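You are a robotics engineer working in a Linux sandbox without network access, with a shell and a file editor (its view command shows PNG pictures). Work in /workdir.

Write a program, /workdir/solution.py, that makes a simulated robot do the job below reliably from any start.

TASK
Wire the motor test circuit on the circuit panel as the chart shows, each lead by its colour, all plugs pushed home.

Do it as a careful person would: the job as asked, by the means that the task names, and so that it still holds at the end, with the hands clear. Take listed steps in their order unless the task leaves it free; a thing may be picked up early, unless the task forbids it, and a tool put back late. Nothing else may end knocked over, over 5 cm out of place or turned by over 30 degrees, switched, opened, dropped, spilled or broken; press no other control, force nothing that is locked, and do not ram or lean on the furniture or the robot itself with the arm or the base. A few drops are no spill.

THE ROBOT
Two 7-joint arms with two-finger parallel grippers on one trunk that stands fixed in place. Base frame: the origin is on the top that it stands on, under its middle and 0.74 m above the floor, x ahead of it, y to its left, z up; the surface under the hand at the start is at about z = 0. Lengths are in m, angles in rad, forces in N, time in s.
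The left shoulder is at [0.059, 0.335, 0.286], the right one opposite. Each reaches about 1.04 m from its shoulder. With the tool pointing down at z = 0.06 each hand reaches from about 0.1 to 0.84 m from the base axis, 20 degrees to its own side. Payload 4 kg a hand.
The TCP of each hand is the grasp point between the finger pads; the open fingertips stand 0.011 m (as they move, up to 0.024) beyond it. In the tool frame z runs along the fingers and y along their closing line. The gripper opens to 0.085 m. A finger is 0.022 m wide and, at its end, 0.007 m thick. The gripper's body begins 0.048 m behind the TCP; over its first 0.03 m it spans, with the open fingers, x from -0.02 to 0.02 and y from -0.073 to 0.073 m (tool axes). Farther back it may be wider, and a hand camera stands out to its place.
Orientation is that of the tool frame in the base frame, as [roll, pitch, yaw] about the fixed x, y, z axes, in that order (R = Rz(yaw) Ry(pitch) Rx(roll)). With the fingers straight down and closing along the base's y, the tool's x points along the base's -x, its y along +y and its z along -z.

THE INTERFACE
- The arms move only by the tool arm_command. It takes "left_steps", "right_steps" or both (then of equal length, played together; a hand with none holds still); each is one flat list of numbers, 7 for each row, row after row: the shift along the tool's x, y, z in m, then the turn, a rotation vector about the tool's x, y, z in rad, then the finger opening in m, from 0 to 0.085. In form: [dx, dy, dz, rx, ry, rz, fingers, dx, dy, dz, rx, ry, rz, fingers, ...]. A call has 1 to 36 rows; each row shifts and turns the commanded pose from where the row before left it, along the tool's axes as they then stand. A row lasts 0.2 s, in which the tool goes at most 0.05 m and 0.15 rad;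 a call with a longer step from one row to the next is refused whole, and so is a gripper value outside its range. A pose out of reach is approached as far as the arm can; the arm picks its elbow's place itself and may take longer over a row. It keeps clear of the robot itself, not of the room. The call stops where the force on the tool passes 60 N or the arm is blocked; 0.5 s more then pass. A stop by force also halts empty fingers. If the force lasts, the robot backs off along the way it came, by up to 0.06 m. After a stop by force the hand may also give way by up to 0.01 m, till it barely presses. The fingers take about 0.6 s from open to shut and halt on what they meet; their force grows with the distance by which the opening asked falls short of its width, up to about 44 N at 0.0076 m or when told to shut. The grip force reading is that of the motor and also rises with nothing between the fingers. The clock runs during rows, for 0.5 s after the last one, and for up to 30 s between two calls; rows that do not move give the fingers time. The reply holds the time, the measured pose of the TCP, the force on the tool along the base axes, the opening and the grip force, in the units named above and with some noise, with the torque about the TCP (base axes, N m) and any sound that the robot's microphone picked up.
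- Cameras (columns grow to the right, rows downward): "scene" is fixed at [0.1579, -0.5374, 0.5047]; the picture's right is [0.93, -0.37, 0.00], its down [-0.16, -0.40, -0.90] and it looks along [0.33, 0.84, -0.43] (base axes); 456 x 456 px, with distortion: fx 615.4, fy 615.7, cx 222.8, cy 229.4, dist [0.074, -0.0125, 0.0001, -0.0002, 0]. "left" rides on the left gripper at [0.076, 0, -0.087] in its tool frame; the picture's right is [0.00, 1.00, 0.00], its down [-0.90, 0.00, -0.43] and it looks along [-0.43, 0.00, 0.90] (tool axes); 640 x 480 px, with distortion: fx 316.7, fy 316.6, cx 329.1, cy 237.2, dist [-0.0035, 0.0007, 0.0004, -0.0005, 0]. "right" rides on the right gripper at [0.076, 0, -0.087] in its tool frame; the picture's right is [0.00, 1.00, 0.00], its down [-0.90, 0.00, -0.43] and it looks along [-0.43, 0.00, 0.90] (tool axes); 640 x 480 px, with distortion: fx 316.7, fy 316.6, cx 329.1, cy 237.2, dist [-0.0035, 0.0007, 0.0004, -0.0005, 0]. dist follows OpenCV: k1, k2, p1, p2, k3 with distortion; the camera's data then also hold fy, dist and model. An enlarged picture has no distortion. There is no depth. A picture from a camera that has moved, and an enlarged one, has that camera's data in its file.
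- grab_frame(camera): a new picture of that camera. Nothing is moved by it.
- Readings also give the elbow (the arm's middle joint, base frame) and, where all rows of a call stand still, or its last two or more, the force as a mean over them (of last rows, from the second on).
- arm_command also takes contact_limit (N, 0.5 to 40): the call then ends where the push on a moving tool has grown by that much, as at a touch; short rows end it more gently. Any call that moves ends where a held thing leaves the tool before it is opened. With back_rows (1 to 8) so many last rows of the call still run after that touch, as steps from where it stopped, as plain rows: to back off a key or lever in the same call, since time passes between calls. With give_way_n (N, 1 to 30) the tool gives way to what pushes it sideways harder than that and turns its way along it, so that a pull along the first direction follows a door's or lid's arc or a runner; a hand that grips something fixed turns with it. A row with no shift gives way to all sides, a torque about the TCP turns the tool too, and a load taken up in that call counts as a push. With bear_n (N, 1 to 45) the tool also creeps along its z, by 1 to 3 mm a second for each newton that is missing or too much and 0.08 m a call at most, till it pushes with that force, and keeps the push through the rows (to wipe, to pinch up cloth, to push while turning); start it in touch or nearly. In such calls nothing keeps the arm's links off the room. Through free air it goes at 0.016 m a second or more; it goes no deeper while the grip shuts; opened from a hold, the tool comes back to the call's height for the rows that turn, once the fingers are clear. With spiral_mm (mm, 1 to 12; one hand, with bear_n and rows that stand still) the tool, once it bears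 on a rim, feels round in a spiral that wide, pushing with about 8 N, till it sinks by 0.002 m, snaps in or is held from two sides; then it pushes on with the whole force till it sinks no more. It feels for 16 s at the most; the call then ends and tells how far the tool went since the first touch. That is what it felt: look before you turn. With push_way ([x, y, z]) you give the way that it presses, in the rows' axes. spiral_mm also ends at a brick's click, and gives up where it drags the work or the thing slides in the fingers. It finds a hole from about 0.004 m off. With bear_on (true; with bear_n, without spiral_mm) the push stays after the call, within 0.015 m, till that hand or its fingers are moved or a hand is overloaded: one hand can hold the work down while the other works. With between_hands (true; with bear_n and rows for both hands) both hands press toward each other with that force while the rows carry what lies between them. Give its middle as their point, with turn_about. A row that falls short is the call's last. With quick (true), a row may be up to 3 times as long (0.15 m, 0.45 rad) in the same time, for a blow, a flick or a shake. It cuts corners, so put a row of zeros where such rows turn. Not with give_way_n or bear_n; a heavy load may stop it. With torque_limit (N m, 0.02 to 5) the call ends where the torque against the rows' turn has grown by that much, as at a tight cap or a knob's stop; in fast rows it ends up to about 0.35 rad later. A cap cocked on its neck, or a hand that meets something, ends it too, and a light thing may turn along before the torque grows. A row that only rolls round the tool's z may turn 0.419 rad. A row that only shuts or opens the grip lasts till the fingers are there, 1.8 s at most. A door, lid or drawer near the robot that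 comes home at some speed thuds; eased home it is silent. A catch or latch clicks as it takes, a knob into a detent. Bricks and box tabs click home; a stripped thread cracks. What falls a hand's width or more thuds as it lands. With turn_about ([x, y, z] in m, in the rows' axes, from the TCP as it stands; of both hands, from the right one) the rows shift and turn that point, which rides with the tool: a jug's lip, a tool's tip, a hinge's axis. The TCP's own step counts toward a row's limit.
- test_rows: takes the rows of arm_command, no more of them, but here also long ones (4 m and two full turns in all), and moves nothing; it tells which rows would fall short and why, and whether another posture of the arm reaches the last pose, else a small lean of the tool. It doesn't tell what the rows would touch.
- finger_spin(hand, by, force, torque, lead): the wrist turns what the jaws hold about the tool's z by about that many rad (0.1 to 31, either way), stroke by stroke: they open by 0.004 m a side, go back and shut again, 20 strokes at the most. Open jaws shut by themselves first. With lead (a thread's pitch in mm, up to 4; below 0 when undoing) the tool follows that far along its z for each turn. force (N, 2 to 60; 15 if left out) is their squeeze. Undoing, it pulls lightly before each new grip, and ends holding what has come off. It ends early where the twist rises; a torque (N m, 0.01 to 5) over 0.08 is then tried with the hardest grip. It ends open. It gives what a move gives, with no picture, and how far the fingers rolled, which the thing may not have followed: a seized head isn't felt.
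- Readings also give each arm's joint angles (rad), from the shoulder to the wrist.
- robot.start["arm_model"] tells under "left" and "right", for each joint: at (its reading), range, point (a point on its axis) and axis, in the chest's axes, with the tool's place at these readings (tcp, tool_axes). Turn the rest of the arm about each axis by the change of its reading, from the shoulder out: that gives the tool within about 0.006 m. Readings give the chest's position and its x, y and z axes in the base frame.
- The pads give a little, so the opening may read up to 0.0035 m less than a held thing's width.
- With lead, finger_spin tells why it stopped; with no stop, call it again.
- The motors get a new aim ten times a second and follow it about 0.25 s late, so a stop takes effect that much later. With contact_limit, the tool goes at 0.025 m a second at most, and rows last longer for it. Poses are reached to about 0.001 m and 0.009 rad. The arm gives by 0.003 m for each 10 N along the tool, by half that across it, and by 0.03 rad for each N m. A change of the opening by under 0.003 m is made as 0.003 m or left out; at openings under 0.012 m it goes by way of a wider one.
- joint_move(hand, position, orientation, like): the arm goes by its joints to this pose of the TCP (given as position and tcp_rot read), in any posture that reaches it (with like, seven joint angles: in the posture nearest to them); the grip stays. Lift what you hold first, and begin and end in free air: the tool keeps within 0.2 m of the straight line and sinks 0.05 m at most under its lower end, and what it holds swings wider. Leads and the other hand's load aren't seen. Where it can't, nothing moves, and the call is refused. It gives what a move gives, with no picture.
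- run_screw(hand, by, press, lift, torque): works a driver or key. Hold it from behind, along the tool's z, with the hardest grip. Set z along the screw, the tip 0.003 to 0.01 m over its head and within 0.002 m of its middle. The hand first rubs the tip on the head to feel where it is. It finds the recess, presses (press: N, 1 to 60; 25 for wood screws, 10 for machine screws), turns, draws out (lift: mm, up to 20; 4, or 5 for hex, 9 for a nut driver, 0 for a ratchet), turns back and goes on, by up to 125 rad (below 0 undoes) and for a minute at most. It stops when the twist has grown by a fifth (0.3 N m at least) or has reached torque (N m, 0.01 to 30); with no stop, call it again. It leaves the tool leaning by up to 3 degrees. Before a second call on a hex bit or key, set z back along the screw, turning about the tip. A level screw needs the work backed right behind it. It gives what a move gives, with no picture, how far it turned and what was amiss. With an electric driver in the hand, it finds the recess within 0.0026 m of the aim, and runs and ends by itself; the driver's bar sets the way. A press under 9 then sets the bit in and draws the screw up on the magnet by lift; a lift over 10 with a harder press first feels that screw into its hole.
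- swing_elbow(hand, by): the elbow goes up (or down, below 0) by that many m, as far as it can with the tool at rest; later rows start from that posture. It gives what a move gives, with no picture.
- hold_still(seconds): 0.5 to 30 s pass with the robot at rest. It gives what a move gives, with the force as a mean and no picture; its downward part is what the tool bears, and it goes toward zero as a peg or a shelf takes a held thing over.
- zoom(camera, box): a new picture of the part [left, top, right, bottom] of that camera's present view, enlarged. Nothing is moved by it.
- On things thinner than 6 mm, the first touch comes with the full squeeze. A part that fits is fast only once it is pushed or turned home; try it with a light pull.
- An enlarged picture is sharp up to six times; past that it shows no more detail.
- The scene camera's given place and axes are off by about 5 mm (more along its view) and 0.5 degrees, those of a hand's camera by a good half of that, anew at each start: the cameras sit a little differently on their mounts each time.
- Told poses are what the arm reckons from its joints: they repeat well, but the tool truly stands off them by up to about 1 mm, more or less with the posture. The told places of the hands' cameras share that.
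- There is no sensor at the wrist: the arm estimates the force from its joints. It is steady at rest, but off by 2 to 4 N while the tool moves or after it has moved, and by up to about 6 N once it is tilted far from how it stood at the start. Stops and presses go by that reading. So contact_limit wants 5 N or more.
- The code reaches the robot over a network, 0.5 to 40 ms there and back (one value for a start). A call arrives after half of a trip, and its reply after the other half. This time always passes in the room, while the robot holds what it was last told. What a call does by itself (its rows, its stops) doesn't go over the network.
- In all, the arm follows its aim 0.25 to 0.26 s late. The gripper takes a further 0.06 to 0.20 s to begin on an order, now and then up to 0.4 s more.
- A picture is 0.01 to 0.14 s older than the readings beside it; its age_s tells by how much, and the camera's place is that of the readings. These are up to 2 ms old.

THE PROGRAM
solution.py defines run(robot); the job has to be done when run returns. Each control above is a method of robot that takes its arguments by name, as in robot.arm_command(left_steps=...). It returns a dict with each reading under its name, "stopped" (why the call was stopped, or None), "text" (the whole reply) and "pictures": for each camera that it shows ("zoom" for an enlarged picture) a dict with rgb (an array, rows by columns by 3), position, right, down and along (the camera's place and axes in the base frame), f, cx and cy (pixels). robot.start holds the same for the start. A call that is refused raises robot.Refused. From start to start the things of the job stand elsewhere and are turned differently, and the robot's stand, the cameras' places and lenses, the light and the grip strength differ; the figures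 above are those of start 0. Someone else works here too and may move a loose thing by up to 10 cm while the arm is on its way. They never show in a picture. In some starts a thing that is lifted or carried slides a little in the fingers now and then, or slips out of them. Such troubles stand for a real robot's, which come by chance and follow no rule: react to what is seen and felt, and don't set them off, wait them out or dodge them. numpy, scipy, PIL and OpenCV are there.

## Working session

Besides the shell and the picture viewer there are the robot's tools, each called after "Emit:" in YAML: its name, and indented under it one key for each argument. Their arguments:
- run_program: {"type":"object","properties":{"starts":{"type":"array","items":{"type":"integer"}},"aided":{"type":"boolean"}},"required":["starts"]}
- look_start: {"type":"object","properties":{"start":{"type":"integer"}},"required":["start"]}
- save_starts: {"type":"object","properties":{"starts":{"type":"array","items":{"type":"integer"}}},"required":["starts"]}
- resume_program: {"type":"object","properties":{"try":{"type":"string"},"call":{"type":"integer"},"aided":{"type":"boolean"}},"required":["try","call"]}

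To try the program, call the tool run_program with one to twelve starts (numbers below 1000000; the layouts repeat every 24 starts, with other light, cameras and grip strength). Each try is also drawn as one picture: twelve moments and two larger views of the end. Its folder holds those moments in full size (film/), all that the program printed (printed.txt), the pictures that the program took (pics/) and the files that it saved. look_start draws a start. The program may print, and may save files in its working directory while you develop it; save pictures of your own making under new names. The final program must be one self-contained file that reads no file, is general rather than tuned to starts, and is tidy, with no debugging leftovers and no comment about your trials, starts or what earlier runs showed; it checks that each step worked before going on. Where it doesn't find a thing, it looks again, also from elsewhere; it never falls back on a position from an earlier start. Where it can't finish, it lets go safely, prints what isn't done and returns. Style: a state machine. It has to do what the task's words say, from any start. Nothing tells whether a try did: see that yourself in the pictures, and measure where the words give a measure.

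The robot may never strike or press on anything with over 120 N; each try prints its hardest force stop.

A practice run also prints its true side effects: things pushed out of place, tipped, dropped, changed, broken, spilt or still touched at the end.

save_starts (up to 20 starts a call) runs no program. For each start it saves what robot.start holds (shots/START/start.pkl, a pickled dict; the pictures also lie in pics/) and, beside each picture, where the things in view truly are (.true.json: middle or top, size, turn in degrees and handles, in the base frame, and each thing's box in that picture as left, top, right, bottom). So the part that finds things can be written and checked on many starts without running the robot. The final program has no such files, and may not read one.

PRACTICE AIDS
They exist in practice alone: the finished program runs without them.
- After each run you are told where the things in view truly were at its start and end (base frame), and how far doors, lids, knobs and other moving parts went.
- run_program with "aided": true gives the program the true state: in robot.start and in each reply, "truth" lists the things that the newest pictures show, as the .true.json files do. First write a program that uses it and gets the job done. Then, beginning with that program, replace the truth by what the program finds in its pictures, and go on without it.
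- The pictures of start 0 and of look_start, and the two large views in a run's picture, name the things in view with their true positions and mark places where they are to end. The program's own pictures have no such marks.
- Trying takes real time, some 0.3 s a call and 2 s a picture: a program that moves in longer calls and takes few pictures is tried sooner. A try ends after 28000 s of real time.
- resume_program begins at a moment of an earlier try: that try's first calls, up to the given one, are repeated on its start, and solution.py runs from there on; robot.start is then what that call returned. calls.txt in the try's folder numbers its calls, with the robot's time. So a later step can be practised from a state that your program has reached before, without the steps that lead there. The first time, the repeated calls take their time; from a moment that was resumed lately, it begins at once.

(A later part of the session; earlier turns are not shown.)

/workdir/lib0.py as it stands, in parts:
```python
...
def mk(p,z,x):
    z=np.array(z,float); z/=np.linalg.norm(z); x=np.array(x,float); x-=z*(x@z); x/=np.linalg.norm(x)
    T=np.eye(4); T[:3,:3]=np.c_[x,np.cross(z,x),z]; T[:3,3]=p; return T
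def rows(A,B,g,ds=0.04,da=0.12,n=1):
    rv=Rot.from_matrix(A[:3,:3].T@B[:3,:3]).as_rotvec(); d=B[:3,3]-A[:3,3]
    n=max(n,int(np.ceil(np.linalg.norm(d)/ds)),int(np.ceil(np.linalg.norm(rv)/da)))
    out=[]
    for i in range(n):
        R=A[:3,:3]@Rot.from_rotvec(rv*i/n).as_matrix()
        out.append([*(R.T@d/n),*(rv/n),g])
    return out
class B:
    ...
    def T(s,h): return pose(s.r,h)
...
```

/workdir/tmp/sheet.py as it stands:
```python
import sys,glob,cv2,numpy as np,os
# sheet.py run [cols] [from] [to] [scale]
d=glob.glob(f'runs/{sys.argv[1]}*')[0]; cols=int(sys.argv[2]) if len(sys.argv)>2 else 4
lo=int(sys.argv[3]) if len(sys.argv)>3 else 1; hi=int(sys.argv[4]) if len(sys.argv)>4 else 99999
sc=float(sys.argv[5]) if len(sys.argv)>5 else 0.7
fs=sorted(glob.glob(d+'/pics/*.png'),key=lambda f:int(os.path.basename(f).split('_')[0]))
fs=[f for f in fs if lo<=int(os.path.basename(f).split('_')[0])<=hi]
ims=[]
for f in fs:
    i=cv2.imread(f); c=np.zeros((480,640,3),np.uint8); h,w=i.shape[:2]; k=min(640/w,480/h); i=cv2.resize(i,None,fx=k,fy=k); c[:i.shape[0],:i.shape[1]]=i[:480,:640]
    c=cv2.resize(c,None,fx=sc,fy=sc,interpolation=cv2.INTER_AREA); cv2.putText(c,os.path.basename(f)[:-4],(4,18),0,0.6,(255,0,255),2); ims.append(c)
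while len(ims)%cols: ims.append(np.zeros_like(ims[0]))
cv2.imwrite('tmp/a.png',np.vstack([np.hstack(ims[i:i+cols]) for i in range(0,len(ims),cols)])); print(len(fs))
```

Emit:
resume_program:
  try: "runs/007_start0"
  call: 30
  aided: true

```text
start 0: the program ran to its end; ended at 46 s after 23 calls; force stops 0; side effects: none; picture: runs/008_start0/film.png
truly, at the start (base frame, m): red patch lead middle [0.373, 0.61, 0.002]; red plug middle [0.269, 0.573, 0.006], turned -62.0 degrees; red plug middle [0.285, 0.543, 0.006], turned -62.0 degrees; yellow patch lead middle [0.402, 0.413, 0.002]; yellow plug middle [0.31, 0.442, 0.006], turned -122.0 degrees; yellow plug middle [0.291, 0.414, 0.006], turned -122.0 degrees; blue patch lead middle [0.555, 0.382, 0.002]; blue plug middle [0.446, 0.398, 0.006], turned -90.0 degrees; blue plug middle [0.446, 0.364, 0.006], turned -90.0 degrees; green patch lead middle [0.561, 0.294, 0.002]; green plug middle [0.458, 0.329, 0.006], turned -103.0 degrees; green plug middle [0.45, 0.296, 0.006], turned -103.0 degrees; wiring chart middle [0.597, 0.049, 0.133], turned -92.0 degrees; circuit panel middle [0.293, 0.138, 0.028], turned -86.0 degrees
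truly, at the end (base frame, m): red patch lead middle [0.381, 0.303, 0.036]; red plug middle [0.342, 0.444, 0.006], turned -163.0 degrees; red plug middle [0.317, 0.243, 0.05], turned -88.0 degrees; yellow patch lead middle [0.402, 0.413, 0.002]; yellow plug middle [0.309, 0.442, 0.006], turned -122.0 degrees; yellow plug middle [0.291, 0.414, 0.006], turned -122.0 degrees; blue patch lead middle [0.555, 0.382, 0.002]; blue plug middle [0.446, 0.398, 0.006], turned -90.0 degrees; blue plug middle [0.446, 0.364, 0.006], turned -90.0 degrees; green patch lead middle [0.561, 0.294, 0.002]; green plug middle [0.458, 0.329, 0.006], turned -103.0 degrees; green plug middle [0.45, 0.296, 0.006], turned -103.0 degrees; circuit panel middle [0.293, 0.138, 0.028], turned -86.0 degrees; wiring chart middle [0.597, 0.049, 0.133], turned -92.0 degrees
, 0.051], 'yaw': -163.0, 'tilt': 88, 'foot_top_z': [-0.002, 0.014]}, {'name': 'red plug', 'centre': [0.317, 0.243, 0.05], 'size': [0.011, 0.011, 0.051], 'yaw': -88.0, 'tilt': 0, 'foot_top_z': [0.024, 0.075]}, {'name': 'circuit panel', 'centre': [0.293, 0.138, 0.028], 'size': [0.272, 0.198, 0.056], 'yaw': -86.0, 'tilt': 0, 'foot_top_z': [0.0, 0.056]}]
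right t 44.3 dt 1.1 [0.3061, 0.2423, 0.0757] [3.134, 0.386, -3.079] F [-1.0, -1.8, 1.9] w 0.0205 0.1 q [1.525, 0.902, 0.351, 1.337, 0.127, 0.806, 1.803] None []
t: 44.3
left_position: [0.3404, 0.4688, 0.1001]
left_tcp_rot: [3.138, 0.539, 1.567]
left_force: [0.1, 2.9, 1.7]
left_mean force: [0.11, 2.92, 1.67]
left_wrist_torque: [-0.51, 0.34, 0.05]
left_gripper_width: 0.0851
left_grasp_force: 0.1
left_joint angles: [-0.826, 0.609, -0.009, 1.969, -0.422, 1.016, -0.445]
left_elbow: [0.2191, 0.51, 0.6311]
right_position: [0.3061, 0.2423, 0.0757]
right_tcp_rot: [3.134, 0.386, -3.079]
right_force: [-1.0, -1.8, 1.9]
right_mean force: [-0.87, -1.68, 2.19]
right_wrist_torque: [0.29, 0.05, -0.03]
right_gripper_width: 0.0205
right_grasp_force: 0.1
right_joint angles: [1.525, 0.902, 0.351, 1.337, 0.127, 0.806, 1.803]
right_elbow: [0.0809, 0.0008, 0.5449]
right joints allow a turn about the tool's z of: [2.269, -1.745]
chest position: [-0.0002, 0.0001, 0.286]
chest axes: [[1.0, 0.0, 0.0], [0.0, 1.0, 0.0], [0.0, 0.0, 1.0]]
right t 45.6 dt 0.7 [0.2763, 0.2393, 0.1497] [3.135, 0.386, -3.077] F [0.3, -1.5, 0.8] w 0.0205 0.1 q [1.573, 0.782, 0.342, 1.312, 0.157, 0.96, 1.784] None []
   err mm [-0.13 -0.52  0.17] deg [ 0.01  0.   -0.11]
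pic right None (480, 640, 3) dt 0.7 ['right']
pic left [np.float64(258.46783049266475), np.float64(314.5363180247067), np.float64(353.3665305802791), np.float64(407.7622893310842)] (480, 640, 3) dt 0.5 ['zoom']
pic left None (480, 640, 3) dt 0.6 ['left']
pic scene None (456, 456, 3) dt 0.3 ['scene']
[{'name': 'red patch lead', 'centre': [0.381, 0.303, 0.036], 'corners': [[0.429, 0.27, 0.024], [0.351, 0.422, 0.007], [0.351, 0.422, 0.007], [0.317, 0.243, 0.074]], 'top_z': 0.096}, {'name': 'red plug', 'centre': [0.342, 0.444, 0.006], 'size': [0.011, 0.011, 0.051], 'yaw': -163.0, 'tilt': 88, 'foot_top_z': [-0.002, 0.014]}, {'name': 'red plug', 'centre': [0.317, 0.243, 0.05], 'size': [0.011, 0.011, 0.051], 'yaw': -88.0, 'tilt': 0, 'foot_top_z': [0.024, 0.075]}, {'name': 'circuit panel', 'centre': [0.293, 0.138, 0.028], 'size': [0.272, 0.198, 0.056], 'yaw': -86.0, 'tilt': 0, 'foot_top_z': [0.0, 0.056]}]
```

```bash
cd /workdir; python3 tmp/sheet.py 008 4 1 999; grep -v -E "^(pic|left_|right_|chest|t:)" runs/008_start0/printed.txt | cut -c1-430
```

```text
14
left t 28.1 dt 0.9 [0.3392, 0.4704, 0.1196] [-3.142, 0.466, 1.569] F [0.2, 2.3, 1.4] w 0.0851 0.2 q [-0.784, 0.524, 0.007, 1.991, -0.387, 1.007, -0.508] None []
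   err mm [ 0.54 -0.8   0.18] deg [ 0.02 -0.13  0.09]
left t 28.8 dt 0.6 [0.3402, 0.4686, 0.0998] [3.14, 0.541, 1.567] F [0.4, 2.9, 1.6] w 0.0851 0.1 q [-0.826, 0.611, -0.009, 1.969, -0.421, 1.018, -0.445] None []
   err mm [-1.1   0.2   0.89] deg [ 0.02 -0.03  0.19]
right t 32.7 dt 4.5 [0.31, 0.2431, 0.142] [-3.141, 0.346, -3.07] F [0.0, -1.8, 0.2] w 0.0108 43.7 q [1.475, 0.817, 0.311, 1.244, 0.117, 0.979, 1.883] None []
   err mm [0.03 0.36 0.37] deg [-0.    0.18 -0.1 ]
right t 34.4 dt 2.1 [0.3106, 0.2432, 0.0968] [3.14, 0.346, -3.07] F [0.1, -2.5, -1.1] w 0.0108 44.2 q [1.491, 0.876, 0.339, 1.292, 0.082, 0.878, 1.88] None []
   err mm [-0.81  0.42 -0.18] deg [-0.13  0.18 -0.1 ]
right t 35.1 dt 1.2 [0.3094, 0.242, 0.0958] [-3.14, 0.353, -3.068] F [-0.2, -2.1, 0.8] w 0.0108 43.9 q [1.499, 0.878, 0.344, 1.297, 0.089, 0.876, 1.871] None []
   err mm [ 0.73 -0.7   0.32] deg [ 0.02 -0.23 -0.2 ]
right t 36.7 dt 1.5 [0.3097, 0.2426, 0.0926] [-3.14, 0.353, -3.068] F [-0.3, -0.7, 1.4] w 0.0108 43.7 q [1.496, 0.883, 0.34, 1.297, 0.093, 0.871, 1.868] stopped in row 5 (right hand): the force on the tool changed by as much as was asked; the commanded pose now lies on the row's line, as far along as the tool got []
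   err mm [ -6.7   -0.12 -19.11] deg [ 0.02 -0.23 -0.2 ]
[-1.75575244e-05 -1.72398184e-04  2.80137451e-04]
right t 42.9 dt 8.5 [0.306, 0.2423, 0.0758] [3.134, 0.388, -3.079] F [-0.6, -1.3, 2.4] w 0.0108 43.6 q [1.525, 0.902, 0.351, 1.339, 0.127, 0.805, 1.803] stopped in row 3 (right hand): it sank and bears again, or is held from two sides; the commanded pose is now the measured one []
right joints allow a turn about the tool's z of: [2.269, -1.745]
the right tool went since the first touch: [-0.0037, -0.0005, -0.017]
heard: snap
stopped in row 3 (right hand): it sank and bears again, or is held from two sides; the commanded pose is now the measured one
[-1.92049540e-03  2.60845695e-05 -1.61920510e-02]
[{'name': 'red plug', 'centre': [0.342, 0.444, 0.006], 'size': [0.011, 0.011, 0.051], 'yaw': -163.0, 'tilt': 88, 'foot_top_z': [-0.002, 0.014]}, {'name': 'red plug', 'centre': [0.317, 0.243, 0.05], 'size': [0.011, 0.011, 0.051], 'yaw': -88.0, 'tilt': 0, 'foot_top_z': [0.024, 0.075]}, {'name': 'circuit panel', 'centre': [0.293, 0.138, 0.028], 'size': [0.272, 0.198, 0.056], 'yaw': -86.0, 'tilt': 0, 'foot_top_z': [0.0, 0.056]}]
right t 44.3 dt 1.1 [0.3061, 0.2423, 0.0757] [3.134, 0.386, -3.079] F [-1.0, -1.8, 1.9] w 0.0205 0.1 q [1.525, 0.902, 0.351, 1.337, 0.127, 0.806, 1.803] None []
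right joints allow a turn about the tool's z of: [2.269, -1.745]
right t 45.6 dt 0.7 [0.2763, 0.2393, 0.1497] [3.135, 0.386, -3.077] F [0.3, -1.5, 0.8] w 0.0205 0.1 q [1.573, 0.782, 0.342, 1.312, 0.157, 0.96, 1.784] None []
   err mm [-0.13 -0.52  0.17] deg [ 0.01  0.   -0.11]
[{'name': 'red patch lead', 'centre': [0.381, 0.303, 0.036], 'corners': [[0.429, 0.27, 0.024], [0.351, 0.422, 0.007], [0.351, 0.422, 0.007], [0.317, 0.243, 0.074]], 'top_z': 0.096}, {'name': 'red plug', 'centre': [0.342, 0.444, 0.006], 'size': [0.011, 0.011, 0.051], 'yaw': -163.0, 'tilt': 88, 'foot_top_z': [-0.002, 0.014]}, {'name': 'red plug', 'centre': [0.317, 0.243, 0.05], 'size': [0.011, 0.011, 0.051], 'yaw': -88.0, 'tilt'
```

View /workdir/tmp/a.png

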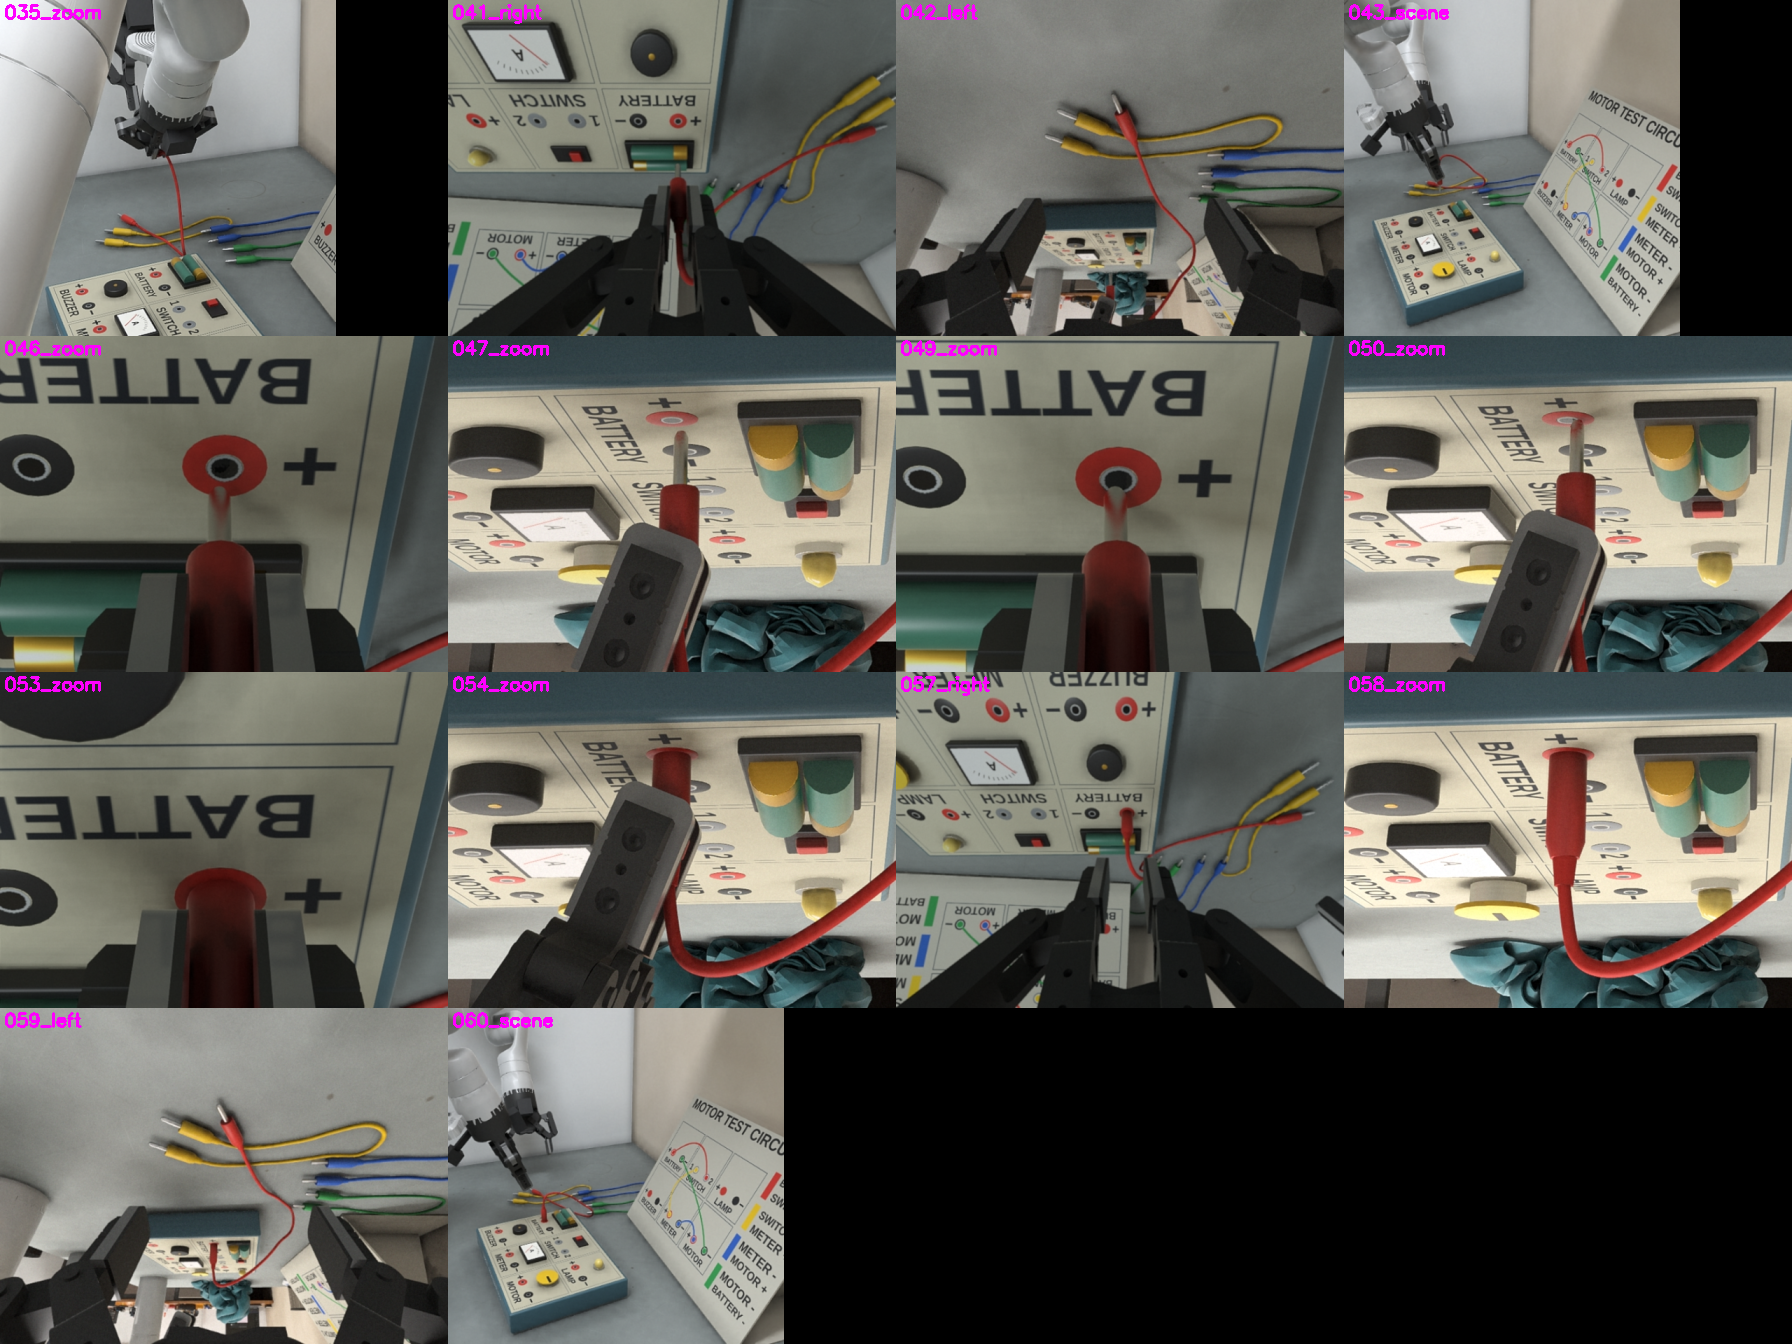

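```bash
cd /workdir; cat > exp6.py <<'E'
def run(robot):
    b=B(robot); log=[]; Z=np.array([0,0,1.])
    def go(h,T,**k):
        q0=b.r[h+'_joint angles']; A=b.T(h)
        rw=rows(A,T,b.g[h]); tr=robot.test_rows(**{h+'_steps':[float(v) for r in rw[:36] for v in r]}); print('TEST',tr['text'])
        b.go(h,T,**k); log.append((h,q0,A,T,b.r[h+'_joint angles'],b.T(h),b.r[h+'_elbow']))
    az=lambda a:np.array([np.cos(np.radians(a)),np.sin(np.radians(a)),0])
    def lean(P,a,g): 
        g=np.radians(g); return mk(P,-Z*np.cos(g)+az(a)*np.sin(g),az(a))
    go('right',lean([0.3,-0.1,0.25],90,20))
    go('left',lean([0.30,0.42,0.15],170,0))
    go('left',lean([0.30,0.42,0.06],170,0))
    go('left',lean([0.22,0.40,0.06],170,35))
    go('left',lean([0.19,0.37,0.05],170,35))
    go('left',lean([0.19,0.37,0.05],180,35))
    go('left',lean([0.22,0.37,0.05],200,35))
    go('left',lean([0.25,0.37,0.05],215,35))
    go('left',lean([0.36,0.45,0.15],120,0))
    go('left',lean([0.36,0.45,0.15],30,0))
    go('left',lean([0.36,0.45,0.15],-60,0))
    go('left',lean([0.36,0.45,0.15],-130,0))
    go('left',lean([0.36,0.45,0.15],-30,0))
    go('left',lean([0.36,0.45,0.15],90,0))
    go('left',lean([0.33,0.2,0.2],90,0))
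    go('left',lean([0.4,0.5,0.2],120,0))
    go('right',lean([0.33,0.4,0.15],90,50))
    go('right',lean([0.3,0.3,0.12],180,-20))
    go('right',lean([0.2,0.1,0.12],180,-20))
    go('right',lean([0.17,-0.18,0.12],180,-20))
    go('right',lean([0.17,-0.18,0.12],150,-20))
    go('right',lean([0.17,-0.18,0.12],60,-20))
    go('right',lean([0.3,-0.1,0.25],90,20))
    pickle.dump((robot.start['arm_model'],log),open('log.pkl','wb'))
E
cat lib0.py exp6.py > solution.py
```

```text
(no output)
```

Emit:
run_program:
  starts: [0]

```text
start 0: the program ran to its end; ended at 60 s after 46 calls; force stops 0; side effects: none; picture: runs/009_start0/film.png
truly, at the start (base frame, m): red patch lead middle [0.373, 0.61, 0.002]; red plug middle [0.269, 0.573, 0.006], turned -62.0 degrees; red plug middle [0.285, 0.543, 0.006], turned -62.0 degrees; yellow patch lead middle [0.402, 0.413, 0.002]; yellow plug middle [0.31, 0.442, 0.006], turned -122.0 degrees; yellow plug middle [0.291, 0.414, 0.006], turned -122.0 degrees; blue patch lead middle [0.555, 0.382, 0.002]; blue plug middle [0.446, 0.398, 0.006], turned -90.0 degrees; blue plug middle [0.446, 0.364, 0.006], turned -90.0 degrees; green patch lead middle [0.561, 0.294, 0.002]; green plug middle [0.458, 0.329, 0.006], turned -103.0 degrees; green plug middle [0.45, 0.296, 0.006], turned -103.0 degrees; wiring chart middle [0.597, 0.049, 0.133], turned -92.0 degrees; circuit panel middle [0.293, 0.138, 0.028], turned -86.0 degrees
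truly, at the end (base frame, m): red patch lead middle [0.373, 0.61, 0.002]; red plug middle [0.269, 0.573, 0.006], turned -62.0 degrees; red plug middle [0.285, 0.543, 0.006], turned -62.0 degrees; yellow patch lead middle [0.402, 0.413, 0.002]; yellow plug middle [0.31, 0.442, 0.006], turned -122.0 degrees; yellow plug middle [0.291, 0.414, 0.006], turned -122.0 degrees; blue patch lead middle [0.555, 0.382, 0.002]; blue plug middle [0.446, 0.398, 0.006], turned -90.0 degrees; blue plug middle [0.446, 0.364, 0.006], turned -90.0 degrees; green patch lead middle [0.561, 0.294, 0.002]; green plug middle [0.458, 0.329, 0.006], turned -103.0 degrees; green plug middle [0.45, 0.296, 0.006], turned -103.0 degrees; circuit panel middle [0.293, 0.138, 0.028], turned -86.0 degrees; wiring chart middle [0.597, 0.049, 0.133], turned -92.0 degrees
64, 0.166, 2.142, -0.068, 0.738, -1.107] None []
   err mm [-0.1 -0.1 -0.1] deg [-0.21 -0.11  0.1 ]
TEST every row is in reach
left t 35.5 dt 0.9 [0.3297, 0.1998, 0.1997] [-3.14, -0.005, 1.571] F [1.9, 1.1, -0.4] w 0.0851 0.1 q [0.367, 0.131, -0.091, 2.107, 0.021, 0.909, -2.042] None []
   err mm [-0.2 -0.3  0.3] deg [ 0.09  0.29 -0.01]
TEST every row is in reach
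left t 38.5 dt 1.2 [0.4005, 0.4999, 0.1993] [-3.138, 0.005, 2.097] F [1.7, 0.5, 0.0] w 0.0851 0.0 q [-0.272, 0.298, 0.251, 1.887, -0.094, 0.972, -1.529] None []
   err mm [-0.34  0.38  0.7 ] deg [ 0.21 -0.29 -0.15]
TEST every row is in reach
right t 41.8 dt 1.5 [0.3302, 0.4001, 0.1521] [-3.138, -0.874, 1.565] F [-1.6, -0.8, 1.1] w 0.0851 0.1 q [0.944, 0.894, -0.223, 1.398, -1.234, 0.258, 1.676] None []
   err mm [ 1.67  0.2  -1.27] deg [-0.05  0.08  0.21]
TEST every row is in reach
right t 45.6 dt 1.7 [0.3014, 0.301, 0.1207] [3.138, 0.351, -3.141] F [0.2, -0.8, 1.5] w 0.0851 0.1 q [1.525, 0.997, 0.428, 0.956, -0.021, 1.131, 1.848] None []
   err mm [-1.55  1.   -0.18] deg [-0.22 -0.11 -0.03]
TEST every row is in reach
right t 47.5 dt 0.9 [0.199, 0.0991, 0.1194] [3.138, 0.349, 3.14] F [0.4, -2.4, 0.0] w 0.0851 0.0 q [1.861, 0.59, 0.539, 1.876, 0.087, 0.686, 1.667] None []
   err mm [ 1.14 -0.9   0.22] deg [-0.17  0.    0.09]
TEST right hand would fall short: row 7, 8 (row 7: joint 4 at its end (1 is at the shoulder); short by 0.01 m and 0.0 rad; no clear posture reaches the last pose from here; it does with the tool turned by [-0.244, 0.0, -0.087] rad about the base axes)
right t 53.1 dt 2.5 [0.175, -0.1351, 0.1215] [-3.133, 0.344, -3.141] F [0.1, -4.7, -0.5] w 0.0851 0.0 q [0.492, 0.677, -1.497, 2.529, 1.117, 1.171, 0.312] None []
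   err mm [-5.21 44.9   0.3 ] deg [ 0.48  0.29 -0.03]
TEST every row is in reach
right t 54.7 dt 0.7 [0.1693, -0.1799, 0.1203] [-3.14, 0.351, 2.615] F [-0.3, 0.2, 0.4] w 0.0851 0.0 q [0.487, 0.607, -1.395, 2.515, 0.941, 1.112, -0.017] None []
   err mm [ 0.51 -0.26 -0.51] deg [ 0.15 -0.11  0.16]
TEST every row is in reach
right t 58.0 dt 1.5 [0.1696, -0.1793, 0.12] [-3.14, 0.347, 1.044] F [-0.7, -1.3, 0.1] w 0.0851 0.1 q [0.197, 0.578, -1.065, 2.271, 0.503, 1.004, -0.595] None []
   err mm [ 0.38 -0.7  -0.14] deg [0.15 0.12 0.17]
TEST every row is in reach
right t 60.2 dt 1.0 [0.2995, -0.1003, 0.2504] [3.136, -0.347, 1.579] F [-1.2, -2.0, 0.3] w 0.0851 0.1 q [-0.712, 0.651, -1.805, 2.093, 0.576, 0.953, 0.257] None []
   err mm [-0.15 -0.5  -0.48] deg [-0.16 -0.12 -0.44]
```

```bash
cd /workdir; grep -v -E "^(pic|left_|right_|chest|t:)" runs/009_start0/printed.txt | cut -c1-330 | head -48; cat > tmp/ik.py <<'E'
import pickle,numpy as np,sys
sys.path.insert(0,'.')
from lib0 import *
M,log=pickle.load(open('runs/009_start0/log.pkl','rb'))
def fk(h,q):
    m=M[h]; R=np.eye(3); t=np.array([0,0,0.286]); P=[];A=[]
    for i in range(7):
        p=np.array(m['point'][i]); a=np.array(m['axis'][i]); a/=np.linalg.norm(a)
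        P.append(R@p+t); A.append(R@a)
        Ri=Rot.from_rotvec(a*(q[i]-m['at'][i])).as_matrix()
        t=t+R@(p-Ri@p); R=R@Ri
    T=np.eye(4); T[:3,:3]=R@np.array(m['tool_axes']).T; T[:3,3]=R@m['tcp']+t
    return T,np.array(P),np.array(A)
def step(h,q,T):
    for _ in range(3):
        F,P,A=fk(h,q); J=np.r_[np.cross(A,F[:3,3]-P).T,A.T]
        e=np.r_[T[:3,3]-F[:3,3],Rot.from_matrix(T[:3,:3]@F[:3,:3].T).as_rotvec()]
        q=q+J.T@np.linalg.solve(J@J.T+1e-5*np.eye(6),e)
    return q
np.set_printoptions(precision=2,suppress=True,linewidth=200)
for h,q0,A,B_,q1,T1,el in log:
    q=np.array(q0); rv=Rot.from_matrix(A[:3,:3].T@B_[:3,:3]).as_rotvec()
    for s in np.linspace(0,1,30):
        T=np.eye(4); T[:3,:3]=A[:3,:3]@Rot.from_rotvec(rv*s).as_matrix(); T[:3,3]=A[:3,3]*(1-s)+B_[:3,3]*s
        q=step(h,q,T)
    F,P,_=fk(h,q1)
    print(h[0],q,np.array(q1),'elbow pred',fk(h,q)[1][3],np.array(el),'fk err mm',(F[:3,3]-T1[:3,3])*1000)
E
python3 tmp/ik.py
```

```text
TEST every row is in reach
right t 3.4 dt 1.5 [0.3001, -0.1004, 0.2495] [3.14, -0.349, 1.573] F [-0.7, -0.7, -0.7] w 0.0851 0.0 q [0.702, 0.0, 0.23, 2.128, -0.401, 0.89, 1.337] None []
   err mm [-0.55  0.1   0.33] deg [-0.05 -0.   -0.12]
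TEST every row is in reach
left t 5.4 dt 0.9 [0.2991, 0.4205, 0.15] [3.14, -0.001, 2.972] F [-0.1, 0.9, 0.5] w 0.0851 0.0 q [-0.079, 0.133, 0.318, 2.328, -0.061, 0.689, -2.529] None []
   err mm [0.97 0.34 0.  ] deg [-0.09  0.06 -0.28]
TEST every row is in reach
left t 6.6 dt 0.5 [0.3006, 0.4201, 0.0593] [-3.14, -0.002, 2.962] F [0.8, 1.5, 0.2] w 0.0851 0.0 q [-0.209, 0.415, 0.197, 2.449, -0.276, 0.298, -2.307] None []
   err mm [-0.57  0.2   0.7 ] deg [0.09 0.11 0.29]
TEST every row is in reach
left t 8.4 dt 0.8 [0.2198, 0.399, 0.0605] [3.14, -0.611, 2.969] F [0.2, 0.0, 1.2] w 0.0851 0.1 q [0.197, 0.689, 0.431, 2.241, -0.058, 0.834, -2.693] None []
   err mm [ 0.31 -1.02 -0.4 ] deg [-0.03  0.01 -0.09]
TEST every row is in reach
left t 9.3 dt 0.5 [0.1894, 0.3707, 0.05] [3.138, -0.609, 2.967] F [0.6, -0.1, 0.9] w 0.0851 0.1 q [0.26, 0.696, 0.398, 2.347, -0.115, 0.733, -2.73] None []
   err mm [0.58 0.59 0.41] deg [-0.21 -0.11  0.  ]
TEST every row is in reach
left t 10.3 dt 0.5 [0.191, 0.37, 0.0498] [-3.136, -0.609, -3.139] F [-0.8, 0.2, -0.2] w 0.0851 0.0 q [0.166, 0.703, 0.415, 2.325, -0.192, 0.773, -2.724] None []
   err mm [-0.93  0.   -0.41] deg [ 0.41 -0.11 -0.12]
TEST every row is in reach
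left t 11.5 dt 0.5 [0.2198, 0.3694, 0.0504] [3.136, -0.613, -2.796] F [0.2, 1.2, 1.2] w 0.0851 0.1 q [0.024, 0.726, 0.438, 2.225, -0.318, 0.897, -2.8] None []
   err mm [ 0.55 -0.5  -0.1 ] deg [-0.43  0.12  0.16]
TEST every row is in reach
left t 12.6 dt 0.6 [0.25, 0.3705, 0.0494] [-3.14, -0.611, -2.531] F [-0.7, 1.6, 1.1] w 0.0851 0.0 q [-0.035, 0.763, 0.522, 2.155, -0.469, 1.002, -2.813] None []
   err mm [-0.58  0.41  0.33] deg [0.08 0.01 0.01]
TEST every row is in reach
left t 16.2 dt 1.6 [0.3601, 0.4506, 0.1506] [-3.136, 0.0, 2.096] F [0.5, 1.9, -0.9] w 0.0851 0.1 q [-0.164, 0.271, 0.271, 2.135, -0.105, 0.754, -1.593] None []
   err mm [ 0.47  0.39 -0.6 ] deg [ 0.32 -0.   -0.09]
TEST every row is in reach
left t 19.6 dt 1.5 [0.3599, 0.4498, 0.1501] [3.14, -0.005, 0.52] F [1.9, 0.4, 0.4] w 0.0851 0.1 q [-0.459, 0.267, -0.091, 2.138, 0.035, 0.733, -0.173] None []
   err mm [-0.19  0.12 -0.1 ] deg [-0.09  0.29  0.21]
TEST every row is in reach
left t 22.9 dt 1.5 [0.3598, 0.4501, 0.1501] [-3.141, 0.0, -1.044] F [0.3, 1.0, 0.1] w 0.0851 0.0 q [-0.73, 0.3, -0.422, 2.122, 0.178, 0.752, 1.237] None []
   err mm [-0.19  0.12 -0.1 ] deg [ 0.03 -0.   -0.18]
TEST every row is in reach
left t 25.7 dt 1.2 [0.3598, 0.45, 0.15] [-3.138, 0.002, -2.267] F [0.7, 0.1, -0.1] w 0.0851 0.1 q [-0.984, 0.365, -0.756, 2.119, 0.353, 0.78, 2.272] None []
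   err mm [0.13 0.15 0.  ] deg [ 0.21 -0.11 -0.11]
TEST every row is in reach
left t 29.3 dt 1.5 [0.3599, 0.4497, 0.1497] [3.141, 0.007, -0.525] F [1.4, 1.4, 0.1] w 0.0851 0.1 q [-0.628, 0.29, -0.305, 2.124, 0.134, 0.75, 0.759] None []
   err mm [0.06 0.31 0.3 ] deg [-0.03 -0.4   0.08]
TEST every row is in reach
left t 33.4 dt 1.8 [0.3599, 0.4499, 0.1501] [3.138, 0.002, 1.569] F [0.9, -0.7, -1.0] w 0.0851 0.0 q [-0.251, 0.264, 0.166, 2.142, -0.068, 0.738, -1.107] None []
   err mm [-0.1 -0.1 -0.1] deg [-0.21 -0.11  0.1 ]
TEST every row is in reach
left t 35.5 dt 0.9 [0.3297, 0.1998, 0.1997] [-3.14, -0.005, 1.571] F [1.9, 1.1, -0.4] w 0.0851 0.1 q [0.367, 0.131, -0.091, 2.107, 0.021, 0.909, -2.042] None []
   err mm [-0.2 -0.3  0.3] deg [ 0.09  0.29 -0.01]
TEST every row is in reach
left t 38.5 dt 1.2 [0.4005, 0.4999, 0.1993] [-3.138, 0.005, 2.097] F [1.7, 0.5, 0.0] w 0.0851 0.0 q [-0.272, 0.298, 0.251, 1.887, -0.094, 0.972, -1.529] None []
   err mm [-0.34  0.38  0.7 ] deg [ 0.21 -0.29 -0.15]
r [ 0.75 -0.    0.28  2.13 -0.4   0.89  1.34] [ 0.7   0.    0.23  2.13 -0.4   0.89  1.34] elbow pred [ 0.07 -0.33  0.71] [ 0.07 -0.33  0.71] fk err mm [-0.56 -0.14  0.17]
l [-0.08  0.13  0.32  2.33 -0.07  0.69 -2.52] [-0.08  0.13  0.32  2.33 -0.06  0.69 -2.53] elbow pred [0.12 0.34 0.7 ] [0.12 0.34 0.7 ] fk err mm [0.37 0.15 0.3 ]
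l [-0.22  0.41  0.19  2.45 -0.26  0.29 -2.33] [-0.21  0.41  0.2   2.45 -0.28  0.3  -2.31] elbow pred [0.22 0.37 0.67] [0.23 0.37 0.67] fk err mm [ 0.07 -0.47  0.55]
l [ 0.2   0.69  0.44  2.24 -0.06  0.83 -2.68] [ 0.2   0.69  0.43  2.24 -0.06  0.83 -2.69] elbow pred [0.33 0.28 0.61] [0.33 0.28 0.61] fk err mm [0.13 0.48 0.13]
l [ 0.25  0.7   0.39  2.34 -0.11  0.74 -2.73] [ 0.26  0.7   0.4   2.35 -0.12  0.73 -2.73] elbow pred [0.32 0.27 0.61] [0.32 0.27 0.61] fk err mm [ 0.45 -0.21  0.05]
l [ 0.17  0.7   0.41  2.33 -0.18  0.77 -2.73] [ 0.17  0.7   0.41  2.33 -0.19  0.77 -2.72] elbow pred [0.33 0.29 0.61] [0.33 0.29 0.61] fk err mm [ 0.36 -0.17  0.06]
l [ 0.02  0.73  0.45  2.23 -0.33  0.9  -2.78] [ 0.02  0.73  0.44  2.23 -0.32  0.9  -2.8 ] elbow pred [0.34 0.33 0.6 ] [0.34 0.33 0.6 ] fk err mm [ 0.84 -0.26  0.03]
l [-0.07  0.75  0.46  2.15 -0.43  0.98 -2.86] [-0.04  0.76  0.52  2.15 -0.47  1.   -2.81] elbow pred [0.35 0.36 0.59] [0.35 0.35 0.59] fk err mm [0.43 0.64 0.15]
l [-0.19  0.27  0.24  2.14 -0.09  0.74 -1.61] [-0.16  0.27  0.27  2.13 -0.1   0.75 -1.59] elbow pred [0.17 0.36 0.69] [0.17 0.35 0.69] fk err mm [ 0.13 -0.29  0.  ]
l [-0.44  0.27 -0.07  2.13  0.03  0.74 -0.17] [-0.46  0.27 -0.09  2.14  0.04  0.73 -0.17] elbow pred [0.16 0.38 0.69] [0.16 0.38 0.69] fk err mm [-0.31 -0.45  0.08]
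l [-0.74  0.3  -0.44  2.12  0.19  0.75  1.23] [-0.73  0.3  -0.42  2.12  0.18  0.75  1.24] elbow pred [0.15 0.42 0.69] [0.15 0.42 0.69] fk err mm [0.08 0.73 0.53]
l [-0.96  0.36 -0.73  2.12  0.34  0.78  2.29] [-0.98  0.36 -0.76  2.12  0.35  0.78  2.27] elbow pred [0.14 0.45 0.68] [0.13 0.46 0.68] fk err mm [-0.25  0.25  0.06]
l [-0.65  0.29 -0.32  2.13  0.13  0.75  0.76] [-0.63  0.29 -0.3   2.12  0.13  0.75  0.76] elbow pred [0.15 0.41 0.69] [0.15 0.4  0.69] fk err mm [-0.46  0.04 -0.04]
l [-0.26  0.27  0.15  2.14 -0.06  0.74 -1.12] [-0.25  0.26  0.17  2.14 -0.07  0.74 -1.11] elbow pred [0.17 0.36 0.69] [0.17 0.36 0.69] fk err mm [-0.15  0.1  -0.  ]
l [ 0.35  0.13 -0.1   2.11  0.02  0.91 -2.03] [ 0.37  0.13 -0.09  2.11  0.02  0.91 -2.04] elbow pred [0.11 0.32 0.7 ] [0.11 0.32 0.7 ] fk err mm [ 0.01  0.45 -0.18]
l [-0.23  0.3   0.3   1.89 -0.1   0.97 -1.52] [-0.27  0.3   0.25  1.89 -0.09  0.97 -1.53] elbow pred [0.18 0.36 0.69] [0.18 0.37 0.69] fk err mm [ 0.2  -0.66  0.17]
r [ 0.92  0.9  -0.28  1.4  -1.16  0.23  1.63] [ 0.94  0.89 -0.22  1.4  -1.23  0.26  1.68] elbow pred [ 0.27 -0.07  0.55] [ 0.26 -0.07  0.55] fk err mm [ 1.24 -0.38 -0.31]
r [ 1.53  1.    0.44  0.96 -0.03  1.13  1.85] [ 1.52  1.    0.43  0.96 -0.02  1.13  1.85] elbow pred [0.08 0.02 0.51] [0.08 0.02 0.51] fk err mm [ 0.64 -0.05  0.72]
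r [1.85 0.59 0.53 1.87 0.09 0.69 1.66] [1.86 0.59 0.54 1.88 0.09 0.69 1.67] elbow pred [ 0.   -0.1   0.63] [-0.   -0.1   0.63] fk err mm [ 0.36 -0.39  0.07]
r [2.45 0.12 1.04 2.71 0.68 0.39 1.1 ] [ 0.49  0.68 -1.5   2.53  1.12  1.17  0.31] elbow pred [ 0.02 -0.29  0.7 ] [ 0.29 -0.22  0.62] fk err mm [-0.02 -0.18  0.29]
r [ 0.48  0.61 -1.39  2.52  0.95  1.11 -0.02] [ 0.49  0.61 -1.4   2.52  0.94  1.11 -0.02] elbow pred [ 0.27 -0.23  0.63] [ 0.27 -0.23  0.64] fk err mm [-0.07 -0.37  0.36]
r [ 0.2   0.58 -1.06  2.27  0.5   1.   -0.59] [ 0.2   0.58 -1.06  2.27  0.5   1.   -0.59] elbow pred [ 0.28 -0.29  0.64] [ 0.28 -0.29  0.64] fk err mm [ 0.08 -0.5   0.38]
r [-0.71  0.66 -1.8   2.09  0.58  0.95  0.24] [-0.71  0.65 -1.8   2.09  0.58  0.95  0.26] elbow pred [ 0.24 -0.5   0.62] [ 0.24 -0.5   0.62] fk err mm [ 0.13 -0.08  0.44]
```

```bash
cd /workdir; cat > tmp/ho.py <<'E'
import numpy as np,sys
sys.path.insert(0,'.')
from lib0 import *
def boxes(w):
    b=[]
    for s in(-1,1):
        for x,y0,y1,z0,z1 in[(11,0,7,-13.5,24),(8,7,14,-13.5,18),(14,0,30,-35,-13.5)]:
            ys=sorted([s*(w/2+y0),s*(w/2+y1)]); b.append(([-x,ys[0],z0],[x,ys[1],z1]))
    o=0.13*(w-11)
    b+=[([-17,-53-o,-50],[17,53+o,-35]),([-17,-63-o,-75],[17,63+o,-50]),([-20,-43,-100],[20,43,-48]),([-38,-38,-310],[38,38,-100]),([-53,-17,-118],[-30,17,-82]),([61,-14,-114],[97,14,-82]),([35,-5,-124],[70,5,-100]),([30,-45,-163],[76,45,-133])]
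    return np.array(b,float)
def pts(b,st):
    out=[]
    for lo,hi in b:
        g=np.stack(np.meshgrid(*[np.linspace(l,h,max(2,int((h-l)/st)+1)) for l,h in zip(lo,hi)]),-1).reshape(-1,3); out.append(g)
    return np.vstack(out)
def dist(P,b):
    d=np.maximum(b[None,:,0]-P[:,None],P[:,None]-b[None,:,1]); return (np.linalg.norm(np.maximum(d,0),axis=-1)+np.minimum(d.max(-1),0)).min()
def giver(g,bite=7):
    # plug frame: Z toward pin, X toward giver body; origin front face
    g=np.radians(g); z=np.array([-np.cos(g),0,np.sin(g)]); x=np.array([np.sin(g),0,np.cos(g)])
    T=mk([0,0,0],z,x); corner=np.array([-4.5,0,-bite+4.5*np.tan(g)]); T[:3,3]=corner-T[:3,:3]@[-11,0,24]; return T
def taker(a,t,s):
    a=np.radians(a);t=np.radians(t); X=np.array([np.cos(t),np.sin(t),0]); Z=np.array([0,0,1.])
    T=mk([0,0,0],np.cos(a)*Z-np.sin(a)*X,np.sin(a)*Z+np.cos(a)*X); T[:3,3]=-s*Z-24*T[:3,2]; return T
for w in (24,):
 bg=boxes(20); bt=boxes(w); Pf=pts(bt[:6],2); Pb=pts(bt[6:],6)
 for a in (10,15,20):
  for t in (0,30,45,60,75,90):
    o=''
    for g in (0,10,20,30,40):
        for s in np.arange(9,30,0.5):
            R=np.linalg.inv(giver(g))@taker(a,t,s)
            if dist(Pf@R[:3,:3].T+R[:3,3],bg)>2: break
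        o+='  g%d: s=%4.1f body=%5.1f'%(g,s,dist(Pb@R[:3,:3].T+R[:3,3],bg))
    print('a',a,'tw%3d'%t,o)
E
python3 tmp/ho.py
```

```text
a 10 tw  0   g0: s=11.0 body= 49.5  g10: s=13.0 body= 30.3  g20: s=15.0 body=  9.2  g30: s=17.5 body= -2.5  g40: s=21.0 body=-22.4
a 10 tw 30   g0: s=11.0 body= 52.9  g10: s=14.5 body= 43.1  g20: s=18.0 body= 29.5  g30: s=22.5 body= 11.6  g40: s=27.5 body=  0.1
a 10 tw 45   g0: s=11.0 body= 47.1  g10: s=13.0 body= 31.9  g20: s=16.5 body= 17.0  g30: s=22.5 body=  5.5  g40: s=29.5 body= -2.9
a 10 tw 60   g0: s=11.0 body= 44.1  g10: s=12.0 body= 27.0  g20: s=15.0 body= 10.6  g30: s=19.0 body= -1.5  g40: s=29.0 body=-10.3
a 10 tw 75   g0: s= 9.0 body= 43.3  g10: s=11.5 body= 27.3  g20: s=14.5 body= 11.1  g30: s=18.5 body= -1.4  g40: s=27.5 body=-10.6
a 10 tw 90   g0: s=11.0 body= 49.9  g10: s=14.5 body= 34.6  g20: s=18.0 body= 18.5  g30: s=23.0 body=  2.2  g40: s=29.5 body= -9.2
a 15 tw  0   g0: s=12.0 body= 40.3  g10: s=14.0 body= 20.0  g20: s=16.0 body=  1.6  g30: s=18.5 body=-10.7  g40: s=21.5 body=-33.7
a 15 tw 30   g0: s=12.0 body= 50.2  g10: s=15.5 body= 37.8  g20: s=19.0 body= 21.4  g30: s=23.0 body=  7.2  g40: s=28.5 body= -1.4
a 15 tw 45   g0: s=12.0 body= 43.1  g10: s=14.0 body= 26.7  g20: s=17.5 body= 11.0  g30: s=23.5 body=  1.4  g40: s=29.5 body= -6.5
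a 15 tw 60   g0: s=12.0 body= 40.9  g10: s=12.0 body= 22.9  g20: s=15.5 body=  7.1  g30: s=19.0 body= -5.6  g40: s=29.5 body=-10.4
a 15 tw 75   g0: s= 9.0 body= 40.3  g10: s=11.0 body= 24.2  g20: s=14.5 body=  9.1  g30: s=18.0 body= -2.8  g40: s=28.0 body=-10.5
a 15 tw 90   g0: s=12.0 body= 50.1  g10: s=15.5 body= 34.8  g20: s=19.0 body= 19.0  g30: s=24.0 body=  3.0  g40: s=29.5 body= -8.2
a 20 tw  0   g0: s=13.0 body= 30.4  g10: s=15.0 body=  9.2  g20: s=17.0 body= -2.2  g30: s=19.5 body=-22.3  g40: s=22.5 body=-36.5
a 20 tw 30   g0: s=13.0 body= 45.0  g10: s=16.5 body= 30.6  g20: s=20.0 body= 15.5  g30: s=24.0 body=  4.2  g40: s=29.0 body= -6.8
a 20 tw 45   g0: s=13.0 body= 38.4  g10: s=14.5 body= 21.5  g20: s=18.0 body=  5.8  g30: s=24.5 body= -2.6  g40: s=29.5 body=-11.5
a 20 tw 60   g0: s=13.0 body= 37.2  g10: s=12.0 body= 18.7  g20: s=15.5 body=  4.5  g30: s=19.5 body= -7.6  g40: s=29.5 body=-10.3
a 20 tw 75   g0: s= 9.0 body= 37.5  g10: s=10.5 body= 22.0  g20: s=14.0 body=  9.3  g30: s=17.5 body= -2.6  g40: s=29.5 body=-11.4
a 20 tw 90   g0: s=13.0 body= 48.4  g10: s=16.5 body= 35.4  g20: s=20.0 body= 19.4  g30: s=25.0 body=  4.5  g40: s=29.5 body= -7.7
```

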